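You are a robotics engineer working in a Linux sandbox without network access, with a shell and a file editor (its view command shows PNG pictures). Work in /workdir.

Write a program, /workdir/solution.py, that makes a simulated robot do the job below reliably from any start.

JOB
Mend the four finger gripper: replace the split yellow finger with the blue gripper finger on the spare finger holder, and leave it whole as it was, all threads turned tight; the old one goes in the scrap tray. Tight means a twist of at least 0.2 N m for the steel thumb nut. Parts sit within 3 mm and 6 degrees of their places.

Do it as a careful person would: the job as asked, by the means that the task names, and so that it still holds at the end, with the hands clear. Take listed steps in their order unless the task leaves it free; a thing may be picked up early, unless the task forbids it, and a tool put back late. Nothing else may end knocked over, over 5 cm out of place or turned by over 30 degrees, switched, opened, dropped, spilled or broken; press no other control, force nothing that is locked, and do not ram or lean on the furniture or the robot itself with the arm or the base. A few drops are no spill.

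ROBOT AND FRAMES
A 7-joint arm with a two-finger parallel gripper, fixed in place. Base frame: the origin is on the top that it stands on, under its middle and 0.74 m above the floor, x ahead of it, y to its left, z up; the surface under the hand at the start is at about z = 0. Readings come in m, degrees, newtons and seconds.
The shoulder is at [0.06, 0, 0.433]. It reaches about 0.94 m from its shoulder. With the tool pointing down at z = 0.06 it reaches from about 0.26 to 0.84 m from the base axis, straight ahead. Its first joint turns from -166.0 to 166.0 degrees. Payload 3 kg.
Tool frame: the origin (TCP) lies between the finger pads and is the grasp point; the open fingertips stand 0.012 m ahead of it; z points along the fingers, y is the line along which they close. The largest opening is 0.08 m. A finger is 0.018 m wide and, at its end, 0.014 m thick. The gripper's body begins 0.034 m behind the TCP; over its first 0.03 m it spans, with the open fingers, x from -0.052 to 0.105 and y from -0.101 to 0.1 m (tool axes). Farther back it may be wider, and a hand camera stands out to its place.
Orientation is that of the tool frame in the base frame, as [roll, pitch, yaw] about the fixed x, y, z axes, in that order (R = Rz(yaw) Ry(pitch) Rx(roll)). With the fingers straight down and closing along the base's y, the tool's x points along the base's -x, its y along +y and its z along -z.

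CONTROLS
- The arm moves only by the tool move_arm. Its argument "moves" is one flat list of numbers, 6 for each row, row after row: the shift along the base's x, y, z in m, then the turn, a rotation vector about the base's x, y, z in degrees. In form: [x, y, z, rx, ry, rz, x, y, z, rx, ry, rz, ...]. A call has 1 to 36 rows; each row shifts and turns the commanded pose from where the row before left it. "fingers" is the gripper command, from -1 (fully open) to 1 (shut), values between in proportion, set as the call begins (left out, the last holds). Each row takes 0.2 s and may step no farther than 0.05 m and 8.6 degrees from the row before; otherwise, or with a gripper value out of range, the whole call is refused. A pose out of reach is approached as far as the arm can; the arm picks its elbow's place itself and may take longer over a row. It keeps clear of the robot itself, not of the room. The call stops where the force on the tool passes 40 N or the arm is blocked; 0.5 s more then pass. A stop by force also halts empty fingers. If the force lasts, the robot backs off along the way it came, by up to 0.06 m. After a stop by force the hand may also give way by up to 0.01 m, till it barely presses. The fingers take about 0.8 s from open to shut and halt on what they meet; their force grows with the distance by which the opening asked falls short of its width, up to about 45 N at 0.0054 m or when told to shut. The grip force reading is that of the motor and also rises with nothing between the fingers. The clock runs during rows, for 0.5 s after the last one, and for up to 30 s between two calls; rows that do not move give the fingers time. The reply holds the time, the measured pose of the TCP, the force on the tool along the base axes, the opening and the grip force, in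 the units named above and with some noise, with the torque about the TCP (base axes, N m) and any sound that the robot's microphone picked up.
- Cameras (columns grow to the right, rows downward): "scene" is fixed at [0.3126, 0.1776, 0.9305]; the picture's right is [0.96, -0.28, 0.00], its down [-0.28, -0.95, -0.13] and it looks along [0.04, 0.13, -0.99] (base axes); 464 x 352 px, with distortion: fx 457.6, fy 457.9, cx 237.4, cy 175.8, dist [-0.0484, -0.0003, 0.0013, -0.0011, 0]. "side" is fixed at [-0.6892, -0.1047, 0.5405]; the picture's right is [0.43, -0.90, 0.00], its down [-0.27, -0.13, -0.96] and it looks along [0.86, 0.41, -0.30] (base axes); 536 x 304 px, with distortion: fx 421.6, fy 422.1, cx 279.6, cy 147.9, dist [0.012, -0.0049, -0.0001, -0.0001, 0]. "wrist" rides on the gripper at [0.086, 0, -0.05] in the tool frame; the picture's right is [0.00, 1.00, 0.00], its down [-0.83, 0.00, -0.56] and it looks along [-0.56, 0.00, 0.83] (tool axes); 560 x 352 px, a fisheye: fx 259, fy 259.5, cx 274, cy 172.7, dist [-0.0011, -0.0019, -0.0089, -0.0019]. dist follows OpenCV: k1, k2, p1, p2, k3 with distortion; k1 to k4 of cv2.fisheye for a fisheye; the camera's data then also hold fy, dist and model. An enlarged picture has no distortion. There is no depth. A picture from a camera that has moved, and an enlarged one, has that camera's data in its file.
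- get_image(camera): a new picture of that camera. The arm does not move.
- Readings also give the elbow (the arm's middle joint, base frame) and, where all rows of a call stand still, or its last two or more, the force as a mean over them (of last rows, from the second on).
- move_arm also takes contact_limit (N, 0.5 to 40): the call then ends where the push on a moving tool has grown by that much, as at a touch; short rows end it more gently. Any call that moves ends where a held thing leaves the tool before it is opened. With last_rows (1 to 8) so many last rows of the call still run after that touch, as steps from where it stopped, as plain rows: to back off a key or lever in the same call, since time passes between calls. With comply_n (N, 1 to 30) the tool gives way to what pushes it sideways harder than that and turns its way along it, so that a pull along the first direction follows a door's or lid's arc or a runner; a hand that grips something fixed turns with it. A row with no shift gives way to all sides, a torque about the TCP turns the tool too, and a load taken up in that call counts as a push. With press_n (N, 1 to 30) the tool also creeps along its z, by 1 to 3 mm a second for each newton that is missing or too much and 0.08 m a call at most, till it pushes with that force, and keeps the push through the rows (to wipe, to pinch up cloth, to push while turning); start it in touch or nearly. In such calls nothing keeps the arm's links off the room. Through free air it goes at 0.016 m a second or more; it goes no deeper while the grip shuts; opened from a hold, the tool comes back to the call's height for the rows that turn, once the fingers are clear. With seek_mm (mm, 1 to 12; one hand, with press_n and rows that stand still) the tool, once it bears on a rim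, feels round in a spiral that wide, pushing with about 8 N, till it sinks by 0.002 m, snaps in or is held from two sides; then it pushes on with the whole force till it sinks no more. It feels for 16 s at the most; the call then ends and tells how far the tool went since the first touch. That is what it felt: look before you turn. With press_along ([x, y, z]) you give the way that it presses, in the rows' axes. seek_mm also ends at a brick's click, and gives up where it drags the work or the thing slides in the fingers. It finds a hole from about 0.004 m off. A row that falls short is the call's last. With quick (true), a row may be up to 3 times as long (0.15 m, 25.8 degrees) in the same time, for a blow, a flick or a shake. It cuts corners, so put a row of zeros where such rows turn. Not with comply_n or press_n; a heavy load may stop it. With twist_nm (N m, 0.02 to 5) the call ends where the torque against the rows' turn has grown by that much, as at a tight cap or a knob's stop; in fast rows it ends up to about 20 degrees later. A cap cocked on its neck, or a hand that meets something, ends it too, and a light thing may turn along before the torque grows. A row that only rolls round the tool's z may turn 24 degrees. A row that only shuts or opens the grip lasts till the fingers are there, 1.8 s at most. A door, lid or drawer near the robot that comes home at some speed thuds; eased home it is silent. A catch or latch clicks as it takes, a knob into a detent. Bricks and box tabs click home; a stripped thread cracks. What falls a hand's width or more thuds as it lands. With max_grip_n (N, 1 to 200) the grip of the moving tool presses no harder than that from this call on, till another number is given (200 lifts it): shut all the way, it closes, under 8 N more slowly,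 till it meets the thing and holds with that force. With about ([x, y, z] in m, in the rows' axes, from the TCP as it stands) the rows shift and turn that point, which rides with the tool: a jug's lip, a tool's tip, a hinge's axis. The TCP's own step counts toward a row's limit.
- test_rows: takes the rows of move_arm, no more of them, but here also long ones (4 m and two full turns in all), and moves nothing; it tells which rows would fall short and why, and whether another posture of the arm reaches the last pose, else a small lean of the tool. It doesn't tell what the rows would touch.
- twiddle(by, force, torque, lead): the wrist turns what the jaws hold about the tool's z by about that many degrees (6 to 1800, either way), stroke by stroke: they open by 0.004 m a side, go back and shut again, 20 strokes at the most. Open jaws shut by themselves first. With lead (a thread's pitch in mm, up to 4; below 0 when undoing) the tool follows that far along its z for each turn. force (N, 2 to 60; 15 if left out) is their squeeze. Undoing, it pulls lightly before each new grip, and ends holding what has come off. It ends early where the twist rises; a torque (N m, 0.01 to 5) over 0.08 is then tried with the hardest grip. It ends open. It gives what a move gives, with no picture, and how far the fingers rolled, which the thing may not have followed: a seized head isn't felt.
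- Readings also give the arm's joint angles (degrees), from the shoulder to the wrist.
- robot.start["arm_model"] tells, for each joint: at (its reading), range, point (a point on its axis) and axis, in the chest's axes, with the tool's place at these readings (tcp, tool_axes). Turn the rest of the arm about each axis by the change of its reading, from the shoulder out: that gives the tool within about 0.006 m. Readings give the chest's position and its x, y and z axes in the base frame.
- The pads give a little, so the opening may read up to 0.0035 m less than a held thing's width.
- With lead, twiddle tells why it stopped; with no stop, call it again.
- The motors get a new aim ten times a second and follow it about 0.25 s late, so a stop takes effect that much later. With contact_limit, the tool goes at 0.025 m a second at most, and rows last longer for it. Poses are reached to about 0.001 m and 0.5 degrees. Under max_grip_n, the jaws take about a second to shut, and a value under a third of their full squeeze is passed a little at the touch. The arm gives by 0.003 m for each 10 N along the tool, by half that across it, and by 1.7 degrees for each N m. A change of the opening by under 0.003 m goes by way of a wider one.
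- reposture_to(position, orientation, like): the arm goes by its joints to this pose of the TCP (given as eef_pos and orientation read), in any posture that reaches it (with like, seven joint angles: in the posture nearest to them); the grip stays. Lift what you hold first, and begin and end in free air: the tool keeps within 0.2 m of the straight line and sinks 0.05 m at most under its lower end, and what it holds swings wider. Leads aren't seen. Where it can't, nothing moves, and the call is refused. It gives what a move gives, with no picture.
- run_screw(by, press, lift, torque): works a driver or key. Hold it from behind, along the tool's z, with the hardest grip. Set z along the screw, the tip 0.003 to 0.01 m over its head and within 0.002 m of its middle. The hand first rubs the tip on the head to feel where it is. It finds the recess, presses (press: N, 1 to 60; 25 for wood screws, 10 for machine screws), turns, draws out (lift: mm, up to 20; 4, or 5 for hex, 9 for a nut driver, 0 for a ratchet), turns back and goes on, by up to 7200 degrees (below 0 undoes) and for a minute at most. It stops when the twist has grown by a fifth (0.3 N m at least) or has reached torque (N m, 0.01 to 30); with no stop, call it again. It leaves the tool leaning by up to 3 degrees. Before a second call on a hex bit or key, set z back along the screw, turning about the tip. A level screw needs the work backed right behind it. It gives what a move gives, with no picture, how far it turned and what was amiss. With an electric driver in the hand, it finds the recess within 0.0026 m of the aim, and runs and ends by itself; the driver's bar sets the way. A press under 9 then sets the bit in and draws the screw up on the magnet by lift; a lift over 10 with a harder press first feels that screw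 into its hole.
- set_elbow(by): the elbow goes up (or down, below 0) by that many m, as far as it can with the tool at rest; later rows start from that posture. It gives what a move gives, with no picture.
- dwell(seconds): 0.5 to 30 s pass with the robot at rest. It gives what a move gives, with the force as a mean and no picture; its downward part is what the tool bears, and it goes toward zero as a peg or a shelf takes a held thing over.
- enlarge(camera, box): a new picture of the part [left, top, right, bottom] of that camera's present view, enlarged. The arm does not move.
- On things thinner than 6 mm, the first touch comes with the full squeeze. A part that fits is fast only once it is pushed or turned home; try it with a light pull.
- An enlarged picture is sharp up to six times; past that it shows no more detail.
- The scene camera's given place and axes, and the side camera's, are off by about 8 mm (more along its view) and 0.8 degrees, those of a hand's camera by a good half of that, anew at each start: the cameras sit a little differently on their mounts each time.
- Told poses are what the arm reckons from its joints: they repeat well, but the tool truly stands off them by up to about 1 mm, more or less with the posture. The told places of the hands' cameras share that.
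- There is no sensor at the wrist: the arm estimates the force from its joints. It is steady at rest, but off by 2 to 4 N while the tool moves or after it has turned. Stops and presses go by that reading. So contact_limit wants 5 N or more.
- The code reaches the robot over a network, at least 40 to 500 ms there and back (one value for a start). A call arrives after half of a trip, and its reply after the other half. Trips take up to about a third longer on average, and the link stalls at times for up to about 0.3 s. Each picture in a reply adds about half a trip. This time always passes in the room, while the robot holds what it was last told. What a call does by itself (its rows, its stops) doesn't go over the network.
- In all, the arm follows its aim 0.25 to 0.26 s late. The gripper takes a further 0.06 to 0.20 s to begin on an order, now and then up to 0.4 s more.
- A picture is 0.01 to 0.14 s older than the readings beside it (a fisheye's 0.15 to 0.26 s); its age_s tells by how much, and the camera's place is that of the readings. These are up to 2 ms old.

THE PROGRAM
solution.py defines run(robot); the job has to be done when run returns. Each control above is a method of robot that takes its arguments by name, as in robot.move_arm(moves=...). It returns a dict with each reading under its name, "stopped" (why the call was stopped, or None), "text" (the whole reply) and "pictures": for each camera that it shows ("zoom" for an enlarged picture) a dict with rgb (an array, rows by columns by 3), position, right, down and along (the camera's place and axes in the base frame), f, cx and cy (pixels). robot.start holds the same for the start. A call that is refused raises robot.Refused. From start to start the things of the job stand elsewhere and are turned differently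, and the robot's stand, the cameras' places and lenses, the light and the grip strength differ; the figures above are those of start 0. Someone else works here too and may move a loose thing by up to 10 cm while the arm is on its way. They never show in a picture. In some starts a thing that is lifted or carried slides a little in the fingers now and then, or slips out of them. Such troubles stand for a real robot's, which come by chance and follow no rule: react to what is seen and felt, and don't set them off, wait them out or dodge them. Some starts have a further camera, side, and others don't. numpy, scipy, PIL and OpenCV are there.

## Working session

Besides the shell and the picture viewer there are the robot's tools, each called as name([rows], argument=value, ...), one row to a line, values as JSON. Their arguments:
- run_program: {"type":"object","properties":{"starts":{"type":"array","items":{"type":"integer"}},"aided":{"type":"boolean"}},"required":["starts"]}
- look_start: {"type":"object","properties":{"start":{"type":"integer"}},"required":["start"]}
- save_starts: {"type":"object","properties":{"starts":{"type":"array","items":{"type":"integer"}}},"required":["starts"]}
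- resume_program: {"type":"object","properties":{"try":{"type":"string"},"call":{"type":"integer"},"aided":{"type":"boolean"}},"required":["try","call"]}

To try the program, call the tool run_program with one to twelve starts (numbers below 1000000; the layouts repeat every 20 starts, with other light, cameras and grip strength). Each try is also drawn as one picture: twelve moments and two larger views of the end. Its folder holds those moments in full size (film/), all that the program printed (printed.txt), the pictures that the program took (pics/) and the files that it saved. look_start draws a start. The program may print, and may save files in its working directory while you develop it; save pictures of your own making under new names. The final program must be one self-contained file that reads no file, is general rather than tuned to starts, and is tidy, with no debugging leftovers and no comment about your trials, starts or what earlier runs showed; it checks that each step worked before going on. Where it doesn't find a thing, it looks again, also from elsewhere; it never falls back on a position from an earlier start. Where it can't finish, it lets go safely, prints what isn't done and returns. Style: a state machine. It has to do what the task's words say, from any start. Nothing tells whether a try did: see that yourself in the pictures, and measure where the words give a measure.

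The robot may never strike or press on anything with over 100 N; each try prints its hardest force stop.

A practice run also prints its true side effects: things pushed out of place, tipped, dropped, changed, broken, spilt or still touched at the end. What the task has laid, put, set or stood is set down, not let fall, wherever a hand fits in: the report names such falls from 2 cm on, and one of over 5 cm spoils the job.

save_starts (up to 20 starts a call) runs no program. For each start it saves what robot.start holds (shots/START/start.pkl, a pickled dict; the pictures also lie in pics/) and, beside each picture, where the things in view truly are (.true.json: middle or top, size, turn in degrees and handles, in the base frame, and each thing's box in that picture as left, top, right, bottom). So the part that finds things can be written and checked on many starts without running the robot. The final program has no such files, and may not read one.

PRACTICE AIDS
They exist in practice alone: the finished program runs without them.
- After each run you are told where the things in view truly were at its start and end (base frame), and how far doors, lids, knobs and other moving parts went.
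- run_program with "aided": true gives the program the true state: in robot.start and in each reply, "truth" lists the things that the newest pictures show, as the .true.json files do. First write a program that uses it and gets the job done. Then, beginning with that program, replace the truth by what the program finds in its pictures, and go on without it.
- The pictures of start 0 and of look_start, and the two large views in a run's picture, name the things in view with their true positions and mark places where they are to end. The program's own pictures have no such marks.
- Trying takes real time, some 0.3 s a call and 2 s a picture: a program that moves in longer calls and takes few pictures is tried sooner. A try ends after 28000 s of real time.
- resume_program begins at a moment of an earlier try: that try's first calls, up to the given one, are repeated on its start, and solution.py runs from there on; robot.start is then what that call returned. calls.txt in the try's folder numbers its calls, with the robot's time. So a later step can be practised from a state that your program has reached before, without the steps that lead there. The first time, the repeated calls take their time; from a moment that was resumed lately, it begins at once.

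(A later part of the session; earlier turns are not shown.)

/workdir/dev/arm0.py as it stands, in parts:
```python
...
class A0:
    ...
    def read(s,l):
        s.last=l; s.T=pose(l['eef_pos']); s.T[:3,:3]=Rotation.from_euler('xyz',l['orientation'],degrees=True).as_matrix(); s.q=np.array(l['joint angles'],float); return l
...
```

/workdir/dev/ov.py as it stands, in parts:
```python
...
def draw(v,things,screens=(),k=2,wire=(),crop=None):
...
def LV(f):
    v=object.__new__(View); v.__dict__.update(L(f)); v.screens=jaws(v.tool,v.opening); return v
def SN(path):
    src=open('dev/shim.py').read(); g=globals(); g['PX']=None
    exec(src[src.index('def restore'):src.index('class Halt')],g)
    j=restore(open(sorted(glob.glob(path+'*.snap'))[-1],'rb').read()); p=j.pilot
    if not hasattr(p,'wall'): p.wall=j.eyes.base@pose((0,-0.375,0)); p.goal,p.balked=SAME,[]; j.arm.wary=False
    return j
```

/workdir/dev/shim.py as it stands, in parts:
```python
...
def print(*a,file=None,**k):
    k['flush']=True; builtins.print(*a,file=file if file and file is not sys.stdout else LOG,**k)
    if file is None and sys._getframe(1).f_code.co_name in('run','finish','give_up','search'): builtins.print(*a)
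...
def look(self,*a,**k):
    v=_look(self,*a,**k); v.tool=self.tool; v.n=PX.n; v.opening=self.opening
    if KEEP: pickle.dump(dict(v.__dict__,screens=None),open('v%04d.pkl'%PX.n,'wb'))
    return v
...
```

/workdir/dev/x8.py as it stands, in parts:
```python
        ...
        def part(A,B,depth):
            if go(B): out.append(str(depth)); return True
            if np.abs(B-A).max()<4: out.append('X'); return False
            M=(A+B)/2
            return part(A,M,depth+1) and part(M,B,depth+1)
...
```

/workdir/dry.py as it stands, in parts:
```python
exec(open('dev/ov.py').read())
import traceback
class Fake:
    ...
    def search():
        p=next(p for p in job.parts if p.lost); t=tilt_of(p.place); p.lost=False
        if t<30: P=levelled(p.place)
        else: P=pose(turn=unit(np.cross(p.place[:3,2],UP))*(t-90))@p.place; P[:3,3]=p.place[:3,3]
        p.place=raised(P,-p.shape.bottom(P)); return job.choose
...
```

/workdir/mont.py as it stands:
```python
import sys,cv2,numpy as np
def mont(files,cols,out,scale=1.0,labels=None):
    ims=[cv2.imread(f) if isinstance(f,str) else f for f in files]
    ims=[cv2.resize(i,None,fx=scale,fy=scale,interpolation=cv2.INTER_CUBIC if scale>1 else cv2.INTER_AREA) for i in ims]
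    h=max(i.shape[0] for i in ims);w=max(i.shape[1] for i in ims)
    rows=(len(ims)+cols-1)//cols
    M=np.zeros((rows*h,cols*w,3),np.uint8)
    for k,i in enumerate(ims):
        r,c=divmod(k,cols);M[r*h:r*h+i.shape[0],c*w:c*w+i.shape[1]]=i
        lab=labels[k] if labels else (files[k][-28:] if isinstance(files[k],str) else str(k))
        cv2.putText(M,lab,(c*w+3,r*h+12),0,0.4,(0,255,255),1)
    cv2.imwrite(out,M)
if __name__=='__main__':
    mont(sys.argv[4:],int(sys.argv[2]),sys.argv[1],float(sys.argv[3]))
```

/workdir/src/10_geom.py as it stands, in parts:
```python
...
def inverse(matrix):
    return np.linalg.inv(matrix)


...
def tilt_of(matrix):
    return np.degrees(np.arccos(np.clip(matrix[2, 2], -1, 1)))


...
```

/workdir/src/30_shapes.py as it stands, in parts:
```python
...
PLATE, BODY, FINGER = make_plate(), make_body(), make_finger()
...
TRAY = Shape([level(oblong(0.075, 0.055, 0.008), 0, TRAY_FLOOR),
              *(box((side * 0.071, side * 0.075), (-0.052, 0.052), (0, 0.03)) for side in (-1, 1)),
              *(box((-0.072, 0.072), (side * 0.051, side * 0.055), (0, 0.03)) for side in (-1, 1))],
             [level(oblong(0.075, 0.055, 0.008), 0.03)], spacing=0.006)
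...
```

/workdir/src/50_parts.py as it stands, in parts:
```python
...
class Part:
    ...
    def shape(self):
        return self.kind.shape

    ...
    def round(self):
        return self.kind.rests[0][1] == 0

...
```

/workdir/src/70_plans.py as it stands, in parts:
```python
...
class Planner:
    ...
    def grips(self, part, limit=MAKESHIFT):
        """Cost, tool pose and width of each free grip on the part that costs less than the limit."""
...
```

View /workdir/runs/053_start539/film.png

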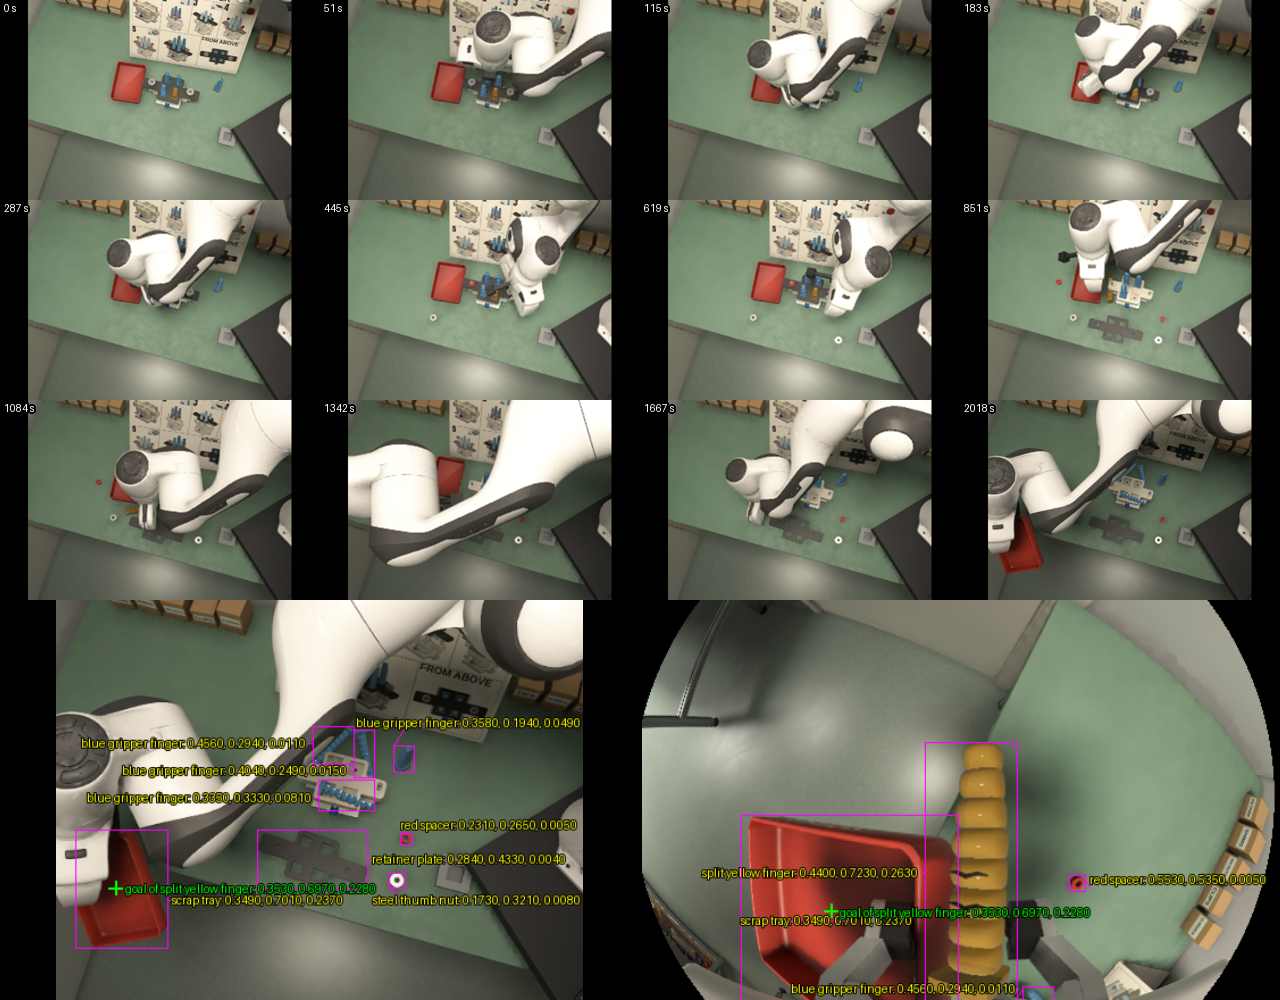

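```bash
cd /workdir && grep -v "fit best_of" runs/053_start539/log.txt | cut -c1-200 | head -130
```

```text
[425 t0 cpu1] reach split yellow finger 
[425 t0 cpu1] reach spare blue finger 
   swing [  1. -13.  46. 141.  16.  57.  55.] True
   swing [  27.  -15.   -0.  150. -155.  -26. -122.] True
   swing [  16.   16.    2.  145. -155.  -23. -123.] True
   fit confirm [448] q 0.80 [ 0.1 -0.3  0. ] [-0.  -0.   0.7]
   fit confirm [451] q 0.83 [0.1 0.2 0. ] [-0.   0.  -0.2]
[453 t911 cpu9] lift spare blue finger 
[456 t915 cpu9] rake spare blue finger 
   fit locate_in_hand [458] q 0.74 [ 1.5  2.7 -1.1] [-1.7  0.5 -0.1]
[464 t963 cpu31] recover spare blue finger 
[465 t970 cpu31] search  
   recognise split yellow finger [471, 474] [400.4 404.2  11.4] 1.27 [353.6 431.4  12.9] yaw -121.8 tilt 93.7
[474 t990 cpu37] rake spare blue finger 
   fit locate_in_hand [475] q 0.75 [1.  3.  2.7] [-2.3  1.2 -1.3]
[480 t1024 cpu43] recover spare blue finger 
[481 t1031 cpu43] search  
   recognise split yellow finger [487, 490] [382.  448.6  10.6] 1.25 [394.7 498.1  12.3] yaw 76.8 tilt 96.2
[490 t1047 cpu51] rake spare blue finger 
   fit locate_in_hand [491] q 0.78 [3.4 0.2 2.4] [-0.2  2.4 -0.2]
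[496 t1096 cpu76] recover spare blue finger 
[497 t1102 cpu76] search  
   recognise split yellow finger [503, 506] [399.4 459.2  10.6] 1.03 [404.4 511.6  14.3] yaw -6.0 tilt 92.3
[506 t1120 cpu83] rake spare blue finger 
   fit locate_in_hand [507] q 0.77 [-0.3  0.4  0.5] [-0.4 -0.2  0.1]
   touch 511 at [373.5 459.8  99.8] for 91.3 rake
rake: the spare blue finger met something on its way behind the split yellow finger
[511 t1143 cpu87] recover spare blue finger 
[512 t1149 cpu87] search  
   recognise split yellow finger [518, 521] [399.3 456.3  10.6] 0.82 [402.6 511.6  13.8] yaw 78.6 tilt 92.3
   recognise split yellow finger [528, 531] [399.1 442.6  10.6] 0.48 [418.8 474.9  60.2] yaw 162.2 tilt 135.5
   recognise split yellow finger [534, 537] [404.3 483.1  10. ] 0.79 [405.1 510.1  14.9] yaw -102.3 tilt 94.5
   recognise split yellow finger [543, 546] [407.7 491.4  49. ] 1.42 [405.3 511.   14.7] yaw -102.1 tilt 93.7
[546 t1229 cpu108] rake spare blue finger 
   fit locate_in_hand [547] q 0.77 [ 4.3 -0.3  1.2] [ 0.2  2.8 -0.1]
[552 t1258 cpu117] recover spare blue finger 
[553 t1265 cpu117] search  
   recognise split yellow finger [559, 562] [407.5 447.1  14.6] 0.69 [448.6 490.1  17.9] yaw 136.2 tilt 94.6
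   recognise split yellow finger [568, 571] [401.9 432.2  49. ] 0.92 [449.7 497.4  18.3] yaw 139.9 tilt 93.7
   recognise split yellow finger [577, 580] [439.9 476.9  53. ] 0.67 [408.3 445.8  18.1] yaw 142.4 tilt 94.2
   recognise split yellow finger [586, 589] [417.9 462.4  15.4] 0.89 [448.3 492.7  14.3] yaw 136.9 tilt 93.5
   recognise split yellow finger [595, 598] [415.8 461.3  14.6] 0.81 [447.5 492.3  17.1] yaw 135.8 tilt 94.6
   recognise split yellow finger [607, 610] [437.4 483.4  14.6] 0.89 [364.2 399.6  17.5] yaw -131.4 tilt 94.0
   recognise split yellow finger [622, 625] [403.  432.5  53. ] 0.95 [447.5 492.2  18.3] yaw -127.4 tilt 94.9
   recognise split yellow finger [635, 638] [419.5 465.1  15.4] 0.84 [422.  466.1  14.7] yaw -131.0 tilt 93.5
   recognise split yellow finger [654, 657] [431.3 478.   14.6] 0.92 [433.8 480.9  14.6] yaw -40.4 tilt 93.0
   recognise split yellow finger [666, 669] [401.9 435.   53. ] 1.19 [447.8 493.5  18. ] yaw -41.9 tilt 94.0
[669 t1572 cpu181] carry spare blue finger 
[672 t1585 cpu181] set_down spare blue finger -> [357.8 194.3   0. ] yaw -2.3 tilt 0.0
   fit locate_in_hand [673] q 0.83 [-1.7 -0.4  0.6] [ 0.2 -1.6 -0. ]
   touch 676 at [356.6 196.6  88.8] for 78.8 set_down
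[676 t1590 cpu182] release spare blue finger 
   fit confirm [681] q 0.72 [-0.7  0.3  0. ] [0.  0.  0.5]
[681 t1596 cpu182] inspect  
   fit confirm [684, 687] q 0.77 [ 0.4  0.  -0.3] [ 0.2  0.1 -0.3]
   fit confirm [684, 687] q 0.87 [-0.2 -0.6  0.5] [ 0.3 -0.2 -0.6]
   fit confirm [684, 687] q 0.92 [-0.3 -0.   0.2] [-0.   0.2  0.6]
[687 t1606 cpu182] reach split yellow finger 
   fit confirm [692] q 0.76 [-0.7 -1.8  0. ] [-0.   0.   0.9]
   fit confirm [695] q 0.63 [-0.9 -1.4  0. ] [-0.   0.  -0.4]
   touch 698 at [430.2 471.9  43.4] for 19.9 reach
reach: the jaws met something on their way round the split yellow finger
[698 t1622 cpu183] recover split yellow finger 
[701 t1633 cpu183] search  
   recognise split yellow finger [707, 710] [420.2 461.5  14.6] 1.54 [448.4 493.2  18.6] yaw -127.4 tilt 94.5
[710 t1649 cpu184] reach split yellow finger 
   fit confirm [715] q 0.68 [-1.3 -1.4  0. ] [-0.   0.   0.5]
   fit confirm [718] q 0.60 [-0.9 -1.6  0. ] [-0.   0.  -0.1]
[720 t1667 cpu186] lift split yellow finger 
[723 t1676 cpu186] carry split yellow finger 
[726 t1681 cpu186] search  
   recognise scrap tray [745, 748] [356.8 718.4  15. ] 1.13 [436.1 727.7 118.6] yaw 106.7 tilt 73.6
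[748 t1725 cpu190] carry split yellow finger 
   fit confirm [752] q 0.00 [0. 0. 0.] [0. 0. 0.]
[752 t1735 cpu190] search  
   recognise scrap tray [771, 774] [355.2 718.9  15. ] 0.80 [405.2 725.6 135.8] yaw -75.3 tilt 114.2
   recognise scrap tray [782, 785] [599.5 472.3  15. ] 0.52 [648.3 450.4 131.5] yaw -97.7 tilt 104.2
   recognise scrap tray [808, 811] [708.5 522.4  15. ] 0.61 [740.8 470.3 156.8] yaw -177.8 tilt 125.4
   recognise scrap tray [819, 822] [514.3 637.   15. ] 0.93 [560.2 585.8 130.4] yaw -159.0 tilt 61.7
   recognise scrap tray [830, 833] [392.8 484.   15. ] 0.97 [452.1 440.4 156.5] yaw -145.1 tilt 58.5
The scrap tray is nowhere to be found.
[845 t1971 cpu209] give_up split yellow finger 
Not done: split yellow finger, spare blue finger, retainer plate, far spacer, near spacer, near thumb nut, far thumb nut
[845 t1971 cpu209] carry split yellow finger 
   touch 852 at [428.2 704.1  23.2] for 0.0 give_up
```

```bash
cd /workdir && cat > t100.py <<'E'
exec(open('dev/ov.py').read())
d='runs/053_start539/'; ims=[]
for n,s in ((474,474),(490,490),(506,506),(546,546),(562,669),(710,710),(715,720),(718,720),(726,726)):
    v=LV(d+'v%04d.pkl'%n); job=SN(d+'s%04d_'%s)
    im=draw(v,[],k=1,wire=[(TRAY,job.tray.place),(FINGER,job.scrap.place)]); im=cv2.resize(im,(int(im.shape[1]*420/im.shape[0]),420))[:,:520]; im=np.pad(im,((0,0),(0,520-im.shape[1]),(0,0))); cv2.putText(im,str(n),(5,20),0,0.7,(255,255,255),2); ims.append(im)
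cv2.imwrite('v/a.png',np.vstack([np.hstack(ims[i:i+3]) for i in range(0,9,3)]))
E
python3 t100.py; grep -E "^(46[0-5]|47[6-9]|48[01]|49[2-7]|5[01][0-9]|54[89]|55[0-3]|69[5-9]|71[89]|72[0-6]) " runs/053_start539/moves.txt | cut -c1-230
```

```text
460 951.3 move_arm 16 {} [0.4838, 0.3703, 0.2086] [-159.1, -26.5, -141.0] F [0.4, 1.4, -2.4] T [-0.39, 0.1, 0.03] op 0.0127 39.1 j [44.1, 35.8, 3.0, 99.5, -19.7, 74.8, 13.3]  
461 952.9 move_arm 5 {} [0.4838, 0.371, 0.1237] [-159.2, -26.3, -141.4] F [0.0, 1.5, -0.6] T [-0.4, 0.07, -0.11] op 0.0127 39.2 j [44.1, 45.2, 2.5, 97.4, -20.6, 67.6, 15.9]  
462 956.3 move_arm 14 {'contact_limit': 6.0} [0.484, 0.3708, 0.0842] [-159.2, -26.3, -141.4] F [0.3, -1.2, -0.4] T [0.17, 0.06, 0.13] op 0.0127 39.0 j [44.2, 50.2, 2.2, 95.1, -21.1, 64.9, 16.7]  
463 960.5 move_arm 18 {'contact_limit': 8} [0.4469, 0.4074, 0.0846] [-159.1, -26.3, -141.4] F [0.8, -0.3, 1.9] T [0.22, 0.04, -0.09] op 0.0127 38.3 j [47.5, 50.6, 3.9, 94.1, -19.9, 66.7, 20.3]  
464 963.3 move_arm 11 {'contact_limit': 12} [0.4836, 0.3713, 0.0842] [-159.2, -26.2, -141.4] F [-1.4, 0.2, -2.1] T [-0.21, -0.31, 0.3] op 0.0127 39.0 j [44.2, 50.2, 2.3, 95.2, -21.2, 64.9, 16.8]  
465 970.3 move_arm 32 {'contact_limit': 12} [0.4837, 0.371, 0.2109] [-159.2, -26.3, -141.4] F [1.5, -0.3, 0.4] T [0.08, 0.12, -0.36] op 0.0127 39.4 j [43.7, 35.5, 3.5, 99.6, -19.6, 74.8, 13.7]  
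476 1007.8 move_arm 26 {} [0.3774, 0.4343, 0.2112] [161.7, -39.2, -97.0] F [1.3, -0.1, -0.5] T [0.06, 0.15, -0.24] op 0.0127 39.4 j [43.1, 42.3, 13.6, 89.9, -8.1, 91.7, -16.7]  
477 1009.4 move_arm 5 {} [0.3776, 0.4336, 0.1203] [162.4, -39.1, -97.4] F [0.8, 1.3, 0.6] T [-0.02, 0.1, -0.15] op 0.0127 38.9 j [44.0, 51.8, 12.4, 87.9, -10.0, 84.0, -15.8]  
478 1012.8 move_arm 14 {'contact_limit': 6.0} [0.3781, 0.4335, 0.0808] [162.4, -39.1, -97.4] F [0.0, -1.1, 1.3] T [0.04, -0.01, -0.04] op 0.0127 38.7 j [44.5, 56.8, 11.8, 85.3, -10.7, 81.6, -15.6]  
479 1019.4 move_arm 30 {'contact_limit': 8} [0.3996, 0.517, 0.0813] [162.2, -39.3, -97.7] F [0.3, -2.2, 1.9] T [-0.1, 0.17, -0.09] op 0.0127 39.2 j [50.8, 76.1, 11.7, 47.2, -9.7, 100.1, -15.8]  
480 1023.6 move_arm 18 {'contact_limit': 12} [0.378, 0.4329, 0.0807] [162.4, -39.1, -97.8] F [0.1, 2.5, -0.9] T [-0.14, -0.05, 0.18] op 0.0127 39.0 j [44.2, 56.7, 12.0, 85.5, -10.6, 81.5, -15.4]  
481 1030.8 move_arm 33 {'contact_limit': 12} [0.3774, 0.4335, 0.2099] [162.4, -39.1, -97.8] F [-0.3, -0.6, -0.9] T [0.05, 0.11, -0.09] op 0.0127 38.6 j [42.5, 42.2, 14.2, 90.5, -8.5, 91.0, -15.9]  
492 1083.8 move_arm 17 {} [0.3441, 0.4033, 0.202] [-176.5, -5.6, -121.7] F [-1.1, -1.5, 1.4] T [0.13, -0.08, 0.02] op 0.0127 38.7 j [43.3, 16.7, 11.6, 134.7, -12.6, 34.9, 6.9]  
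493 1085.2 move_arm 4 {} [0.3441, 0.4032, 0.1277] [-176.5, -5.5, -121.2] F [-1.4, -0.2, 0.6] T [-0.1, 0.02, -0.22] op 0.0127 39.0 j [47.3, 27.6, 6.7, 132.6, -16.4, 26.0, 9.6]  
494 1088.6 move_arm 14 {'contact_limit': 6.0} [0.3443, 0.4032, 0.0875] [-176.5, -5.6, -121.2] F [1.4, -0.4, 0.7] T [0.29, 0.02, 0.24] op 0.0127 39.3 j [48.8, 33.9, 4.8, 130.4, -18.3, 21.9, 11.3]  
495 1092.8 move_arm 18 {'contact_limit': 8} [0.3696, 0.4482, 0.0869] [-176.5, -5.6, -121.2] F [-0.8, -2.1, -0.6] T [0.12, 0.1, -0.13] op 0.0127 38.6 j [48.8, 38.7, 6.1, 120.0, -16.9, 27.8, 10.1]  
496 1095.6 move_arm 11 {'contact_limit': 12} [0.344, 0.4032, 0.0873] [-176.5, -5.5, -121.2] F [0.9, 2.2, 0.2] T [-0.28, -0.06, 0.06] op 0.0127 38.9 j [48.7, 33.9, 4.9, 130.4, -18.5, 22.0, 11.5]  
497 1102.4 move_arm 31 {'contact_limit': 12} [0.3445, 0.4031, 0.2106] [-176.5, -5.5, -121.2] F [0.4, -0.5, -2.4] T [0.17, 0.11, -0.01] op 0.0127 38.9 j [44.3, 15.5, 10.7, 134.8, -11.5, 35.9, 5.6]  
501 1111.8 move_arm 14 {} [0.3964, 0.4589, 0.2176] [-179.8, -19.9, -124.5] F [-0.7, 0.5, -1.7] T [-0.04, 0.12, 0.09] op 0.0124 39.2 j [44.7, 31.0, 10.1, 105.6, -6.4, 63.9, 2.7]  
502 1113.0 dwell 0 {'seconds': 0.5} [0.3964, 0.4589, 0.2177] [-179.8, -19.9, -124.5] F [-0.7, 0.6, -1.7] T [-0.03, 0.13, 0.09] op 0.0124 38.9 j [44.7, 31.0, 10.1, 105.6, -6.4, 63.9, 2.7]  
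504 1118.4 move_arm 23 {} [0.3535, 0.5172, 0.2051] [179.9, -0.2, 130.9] F [-0.6, -2.9, -1.6] T [0.16, -0.1, 0.04] op 0.0124 38.9 j [66.5, 27.1, -6.1, 117.7, 5.0, 35.2, 106.1]  
505 1119.5 dwell 0 {'seconds': 0.5} [0.3535, 0.5172, 0.2051] [179.9, -0.2, 130.9] F [-0.7, -2.9, -1.7] T [0.17, -0.11, 0.01] op 0.0124 38.3 j [66.5, 27.1, -6.1, 117.7, 5.0, 35.2, 106.1]  
508 1136.6 move_arm 24 {} [0.3728, 0.4597, 0.2024] [-176.2, -5.6, -121.6] F [0.4, -0.6, -1.6] T [0.18, 0.12, -0.01] op 0.0124 38.7 j [46.0, 24.5, 10.4, 121.5, -12.9, 40.5, 7.5]  
509 1138.0 move_arm 4 {} [0.3729, 0.4601, 0.1314] [-176.2, -5.6, -121.6] F [0.1, -0.2, -0.6] T [0.02, 0.08, -0.01] op 0.0124 38.5 j [49.0, 33.6, 6.9, 119.7, -14.7, 33.1, 9.1]  
510 1141.2 move_arm 14 {'contact_limit': 6.0} [0.3735, 0.4596, 0.0999] [-176.2, -5.6, -121.6] F [-0.5, -0.5, -0.7] T [0.17, -0.02, 0.06] op 0.0124 39.3 j [49.5, 38.0, 6.0, 118.2, -15.8, 30.2, 10.0] stopped in row 13: the force on 
511 1142.6 move_arm 9 {'contact_limit': 6.0} [0.3735, 0.4598, 0.0998] [-176.2, -5.5, -121.6] F [-0.5, 0.1, 0.4] T [0.01, -0.04, 0.03] op 0.0124 38.9 j [49.6, 38.0, 6.0, 118.2, -15.8, 30.2, 10.0] stopped in row 4: the force on the 
512 1148.8 move_arm 28 {'contact_limit': 12} [0.3733, 0.4605, 0.2095] [-176.2, -5.6, -121.6] F [0.4, 0.6, -1.5] T [-0.14, 0.08, -0.11] op 0.0124 38.5 j [47.0, 23.7, 9.5, 121.4, -11.9, 41.3, 6.8]  
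513 1152.4 move_arm 14 {} [0.3964, 0.5056, 0.3582] [-179.8, -25.0, -123.5] F [0.5, 0.5, -0.4] T [-0.18, 0.09, -0.09] op 0.0124 38.6 j [47.2, 30.8, 11.9, 83.7, -5.3, 91.1, 3.4]  
514 1153.5 dwell 0 {'seconds': 0.5} [0.3966, 0.5055, 0.3579] [-179.8, -25.0, -123.5] F [0.5, 0.6, 0.0] T [-0.18, 0.08, -0.09] op 0.0124 39.0 j [47.2, 30.8, 11.9, 83.7, -5.3, 91.1, 3.4]  
516 1157.2 move_arm 14 {} [0.3956, 0.4556, 0.2184] [179.9, -20.2, -123.8] F [-0.8, 0.9, -0.7] T [-0.05, 0.03, -0.06] op 0.0124 39.0 j [43.6, 30.8, 11.2, 106.1, -7.0, 64.1, 2.4]  
517 1158.3 dwell 0 {'seconds': 0.5} [0.3956, 0.4556, 0.2185] [179.9, -20.2, -123.8] F [-0.8, 0.9, -0.7] T [-0.06, 0.03, -0.06] op 0.0124 38.9 j [43.6, 30.8, 11.2, 106.1, -7.0, 64.1, 2.4]  
519 1163.7 move_arm 23 {} [0.3537, 0.5139, 0.2047] [-179.9, 0.3, 131.6] F [1.1, -2.6, 0.6] T [0.05, 0.19, 0.11] op 0.0124 39.7 j [67.4, 26.9, -7.0, 118.0, 5.1, 35.6, 105.4]  
548 1246.6 move_arm 17 {} [0.3729, 0.5208, 0.2038] [-176.1, -2.6, -106.2] F [-1.1, -1.1, 0.0] T [0.16, -0.35, -0.09] op 0.0124 39.7 j [46.9, 30.2, 13.3, 112.8, -17.2, 40.5, -2.0]  
549 1248.0 move_arm 4 {} [0.3728, 0.5212, 0.1317] [-176.2, -3.1, -106.4] F [-0.4, 1.0, 0.4] T [-0.17, -0.08, -0.02] op 0.0124 38.8 j [48.6, 39.1, 10.9, 110.4, -20.2, 34.6, 0.5]  
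550 1251.4 move_arm 14 {'contact_limit': 6.0} [0.3724, 0.5214, 0.0921] [-176.2, -3.1, -106.4] F [-0.6, -1.2, -0.4] T [0.33, -0.09, 0.01] op 0.0124 39.3 j [49.7, 44.3, 9.5, 108.3, -21.6, 31.5, 1.7]  
551 1255.6 move_arm 18 {'contact_limit': 8} [0.423, 0.5083, 0.092] [-176.3, -3.1, -106.4] F [0.0, 0.0, -0.1] T [-0.05, 0.12, 0.0] op 0.0124 39.1 j [45.5, 46.1, 9.4, 104.5, -21.1, 33.0, -3.5]  
552 1258.4 move_arm 11 {'contact_limit': 12} [0.3726, 0.522, 0.0916] [-176.2, -3.1, -106.4] F [1.2, 0.2, -0.8] T [-0.19, 0.24, 0.07] op 0.0124 38.9 j [49.6, 44.4, 9.6, 108.1, -21.7, 31.6, 1.8]  
553 1265.0 move_arm 30 {'contact_limit': 12} [0.3723, 0.5216, 0.2104] [-176.3, -3.1, -106.4] F [-1.6, -0.3, -0.9] T [0.17, -0.33, -0.04] op 0.0124 38.5 j [46.3, 29.7, 14.1, 112.4, -17.1, 42.0, -1.9]  
696 1619.4 move_arm 3 {} [0.4296, 0.4711, 0.0521] [179.9, -10.4, -131.1] F [-0.2, -0.4, -1.5] T [-0.07, 0.01, -0.07] op 0.0305 0.1 j [31.2, 53.6, 21.1, 100.5, -26.5, 41.8, 18.8]  
697 1621.0 move_arm 11 {'contact_limit': 6.0} [0.4297, 0.4715, 0.0435] [-180.0, -10.4, -131.1] F [-0.1, -0.3, 0.1] T [0.04, 0.03, -0.05] op 0.0305 0.0 j [30.9, 55.0, 21.4, 99.6, -27.7, 41.7, 19.5] stopped in row 5: the force on th
698 1622.5 move_arm 24 {'contact_limit': 6.0} [0.4302, 0.4719, 0.0434] [-179.9, -10.2, -131.2] F [-0.4, 0.1, 0.3] T [-0.23, -0.14, -0.02] op 0.0305 0.2 j [31.0, 54.9, 21.3, 99.6, -27.8, 41.4, 19.6] stopped in row 4: the force on t
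699 1623.3 move_arm 1 {'fingers': 0.23750000000000004} [0.4297, 0.471, 0.0435] [-180.0, -10.2, -131.2] F [-0.7, 0.3, 0.0] T [-0.2, -0.06, -0.1] op 0.0305 0.0 j [30.9, 54.8, 21.3, 99.9, -27.8, 41.3, 19.6]  
719 1664.6 move_arm 3 {} [0.4298, 0.4716, 0.0539] [-179.8, -9.9, -132.1] F [-0.2, 1.4, 1.1] T [-0.07, 0.09, 0.15] op 0.0343 0.1 j [30.2, 53.5, 22.1, 100.8, -28.1, 41.7, 20.8]  
720 1667.4 move_arm 11 {'contact_limit': 6.0} [0.43, 0.4717, 0.0215] [-179.8, -10.0, -132.2] F [0.0, -0.4, 0.0] T [-0.04, -0.14, -0.13] op 0.0343 0.1 j [31.5, 57.9, 20.5, 98.0, -28.9, 39.9, 21.1]  
721 1673.0 move_arm 1 {'fingers': 1.0, 'max_grip_n': 30.0} [0.43, 0.4717, 0.0214] [179.9, -9.9, -132.1] F [-0.8, -0.1, 0.5] T [0.09, -0.11, -0.06] op 0.0238 26.6 j [31.3, 57.9, 20.7, 98.1, -28.9, 39.8, 20.8]  
722 1674.2 move_arm 3 {} [0.43, 0.4717, 0.0214] [180.0, -9.9, -132.1] F [-0.8, 0.0, 0.5] T [0.09, -0.11, -0.06] op 0.0238 26.6 j [31.3, 57.9, 20.7, 98.1, -28.9, 39.8, 20.8]  
723 1675.8 move_arm 4 {'contact_limit': 10} [0.4291, 0.4721, 0.0359] [179.9, -10.0, -132.1] F [0.9, 0.2, -3.7] T [-0.05, 0.31, -0.04] op 0.0238 26.4 j [30.9, 55.9, 21.3, 99.4, -28.3, 40.5, 20.8]  
724 1680.2 move_arm 19 {} [0.514, 0.4284, 0.1465] [-179.9, -9.9, 167.8] F [1.0, -1.2, -1.2] T [0.07, 0.26, -0.1] op 0.0238 26.0 j [24.3, 41.7, 18.6, 104.2, -6.9, 42.2, 56.8]  
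725 1681.3 dwell 0 {'seconds': 0.5} [0.5137, 0.4285, 0.1464] [-179.9, -9.9, 167.8] F [0.9, -1.5, -1.5] T [0.05, 0.22, -0.13] op 0.0238 25.7 j [24.3, 41.7, 18.6, 104.2, -6.9, 42.2, 56.8]  
```

View /workdir/v/a.png

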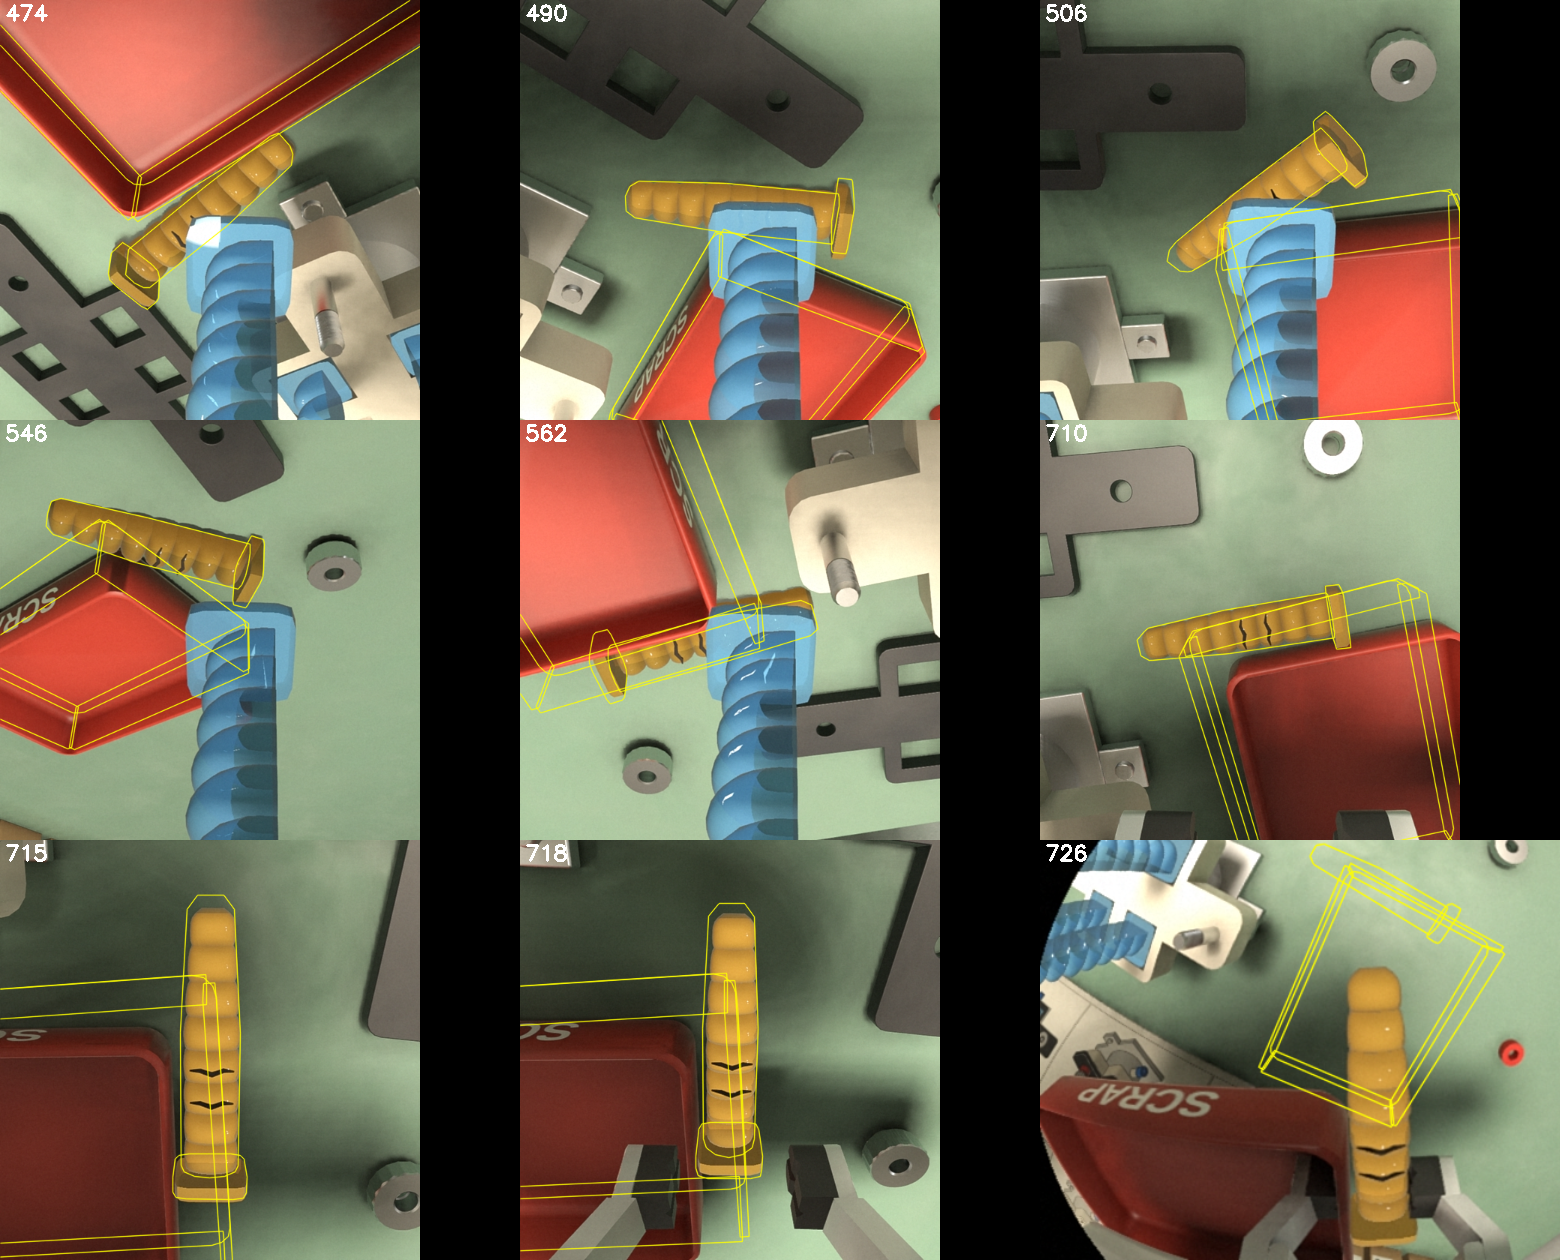

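```bash
cd /workdir && cat > t101.py <<'E'
exec(open('dev/ov.py').read())
import re,os,collections
R=collections.defaultdict(list)
for d in sorted(glob.glob('runs/04[6-9]*')+glob.glob('runs/05[02]*')):
    if not os.path.exists(d+'/moves.txt'): continue
    M={int(l.split()[0]):l for l in open(d+'/moves.txt') if l[0].isdigit()}
    for f in glob.glob(d+'/s*_lift.snap'):
        n=int(os.path.basename(f)[1:5])
        if n+2 not in M: continue
        try: j=SN(f[:-5])
        except Exception as e: continue
        op=float(re.search(r' op ([\d.]+)',M[n+2])[1]); R[j.part.kind.colour[:3]+j.part.name.split()[-1],j.width,tilt_of(j.part.place)>30].append(round((op-j.width)*1000,1))
for k in sorted(R): v=sorted(R[k]); print(k,len(v),v[:3],v[len(v)//2],v[-6:])
E
timeout 280 python3 t101.py > o1.txt 2>&1 &
cat > t102.py <<'E'
exec(open('dry.py').read().split("if __name__")[0]); V=True
for n in (474,490,506):
    job=SN('runs/053_start539/s%04d_rake'%n); job.pilot.held=None; job.spare.lost=True
    print(n,[(round(c,1),(inverse(job.scrap.place)@t)[:3,3].round(3)) for c,t,w in islice(job.planner.grips(job.scrap,99),3)])
E
python3 t102.py; wait; cat o1.txt
```

```text
474 [(np.float64(23.0), array([ 0.   , -0.003,  0.003])), (np.float64(24.2), array([ 0.   , -0.003,  0.003])), (np.float64(24.7), array([ 0.   , -0.001,  0.003]))]
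490 [(np.float64(31.1), array([-0.013, -0.   ,  0.078])), (np.float64(46.6), array([-0.014, -0.   ,  0.089])), (np.float64(46.7), array([-0.01 , -0.   ,  0.002]))]
506 [(np.float64(20.3), array([-0.   ,  0.001,  0.003])), (np.float64(21.4), array([-0.   ,  0.002,  0.003])), (np.float64(24.8), array([-0.   ,  0.001,  0.003]))]
('blufinger', 0.015, np.False_) 43 [-1.6, -1.6, -1.6] -1.3 [-1.2, -1.2, -1.2, -1.2, -1.1, -1.0]
('blufinger', 0.015, np.True_) 2 [-2.1, -1.4] -1.4 [-2.1, -1.4]
('blufinger', 0.016, np.False_) 1 [0.0] 0.0 [0.0]
('blufinger', 0.0165, np.True_) 1 [3.1] 3.1 [3.1]
('blufinger', 0.018, np.False_) 3 [-1.6, -0.9, -0.6] -0.9 [-1.6, -0.9, -0.6]
('blufinger', 0.018, np.True_) 8 [-18.0, -5.1, -2.2] -1.7 [-2.2, -1.9, -1.7, -1.4, -1.2, -1.2]
('blufinger', 0.02, np.True_) 3 [-1.3, -0.8, -0.8] -0.8 [-1.3, -0.8, -0.8]
('planut', 0.0256, np.False_) 161 [-1.3, -1.3, -1.3] -1.0 [-0.5, -0.5, -0.4, -0.4, -0.4, -0.4]
('planut', 0.0256, np.True_) 9 [-1.1, -1.1, -1.0] -0.9 [-1.0, -0.9, -0.9, -0.8, -0.6, -0.6]
('plaplate', 0.034, np.False_) 77 [-0.6, -0.6, -0.6] -0.4 [-0.3, -0.3, -0.3, -0.3, -0.3, -0.3]
('redspacer', 0.02, np.False_) 163 [-2.1, -2.1, -2.1] -0.9 [-0.7, -0.6, -0.6, -0.6, -0.6, -0.6]
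('redspacer', 0.02, np.True_) 1 [-2.0] -2.0 [-2.0]
('yelfinger', 0.015, np.False_) 40 [-1.6, -1.5, -1.5] -1.3 [-1.2, -1.2, -1.2, -1.2, -1.2, -1.1]
('yelfinger', 0.015, np.True_) 1 [-1.4] -1.4 [-1.4]
('yelfinger', 0.018, np.True_) 2 [-4.1, -1.3] -1.3 [-4.1, -1.3]
```

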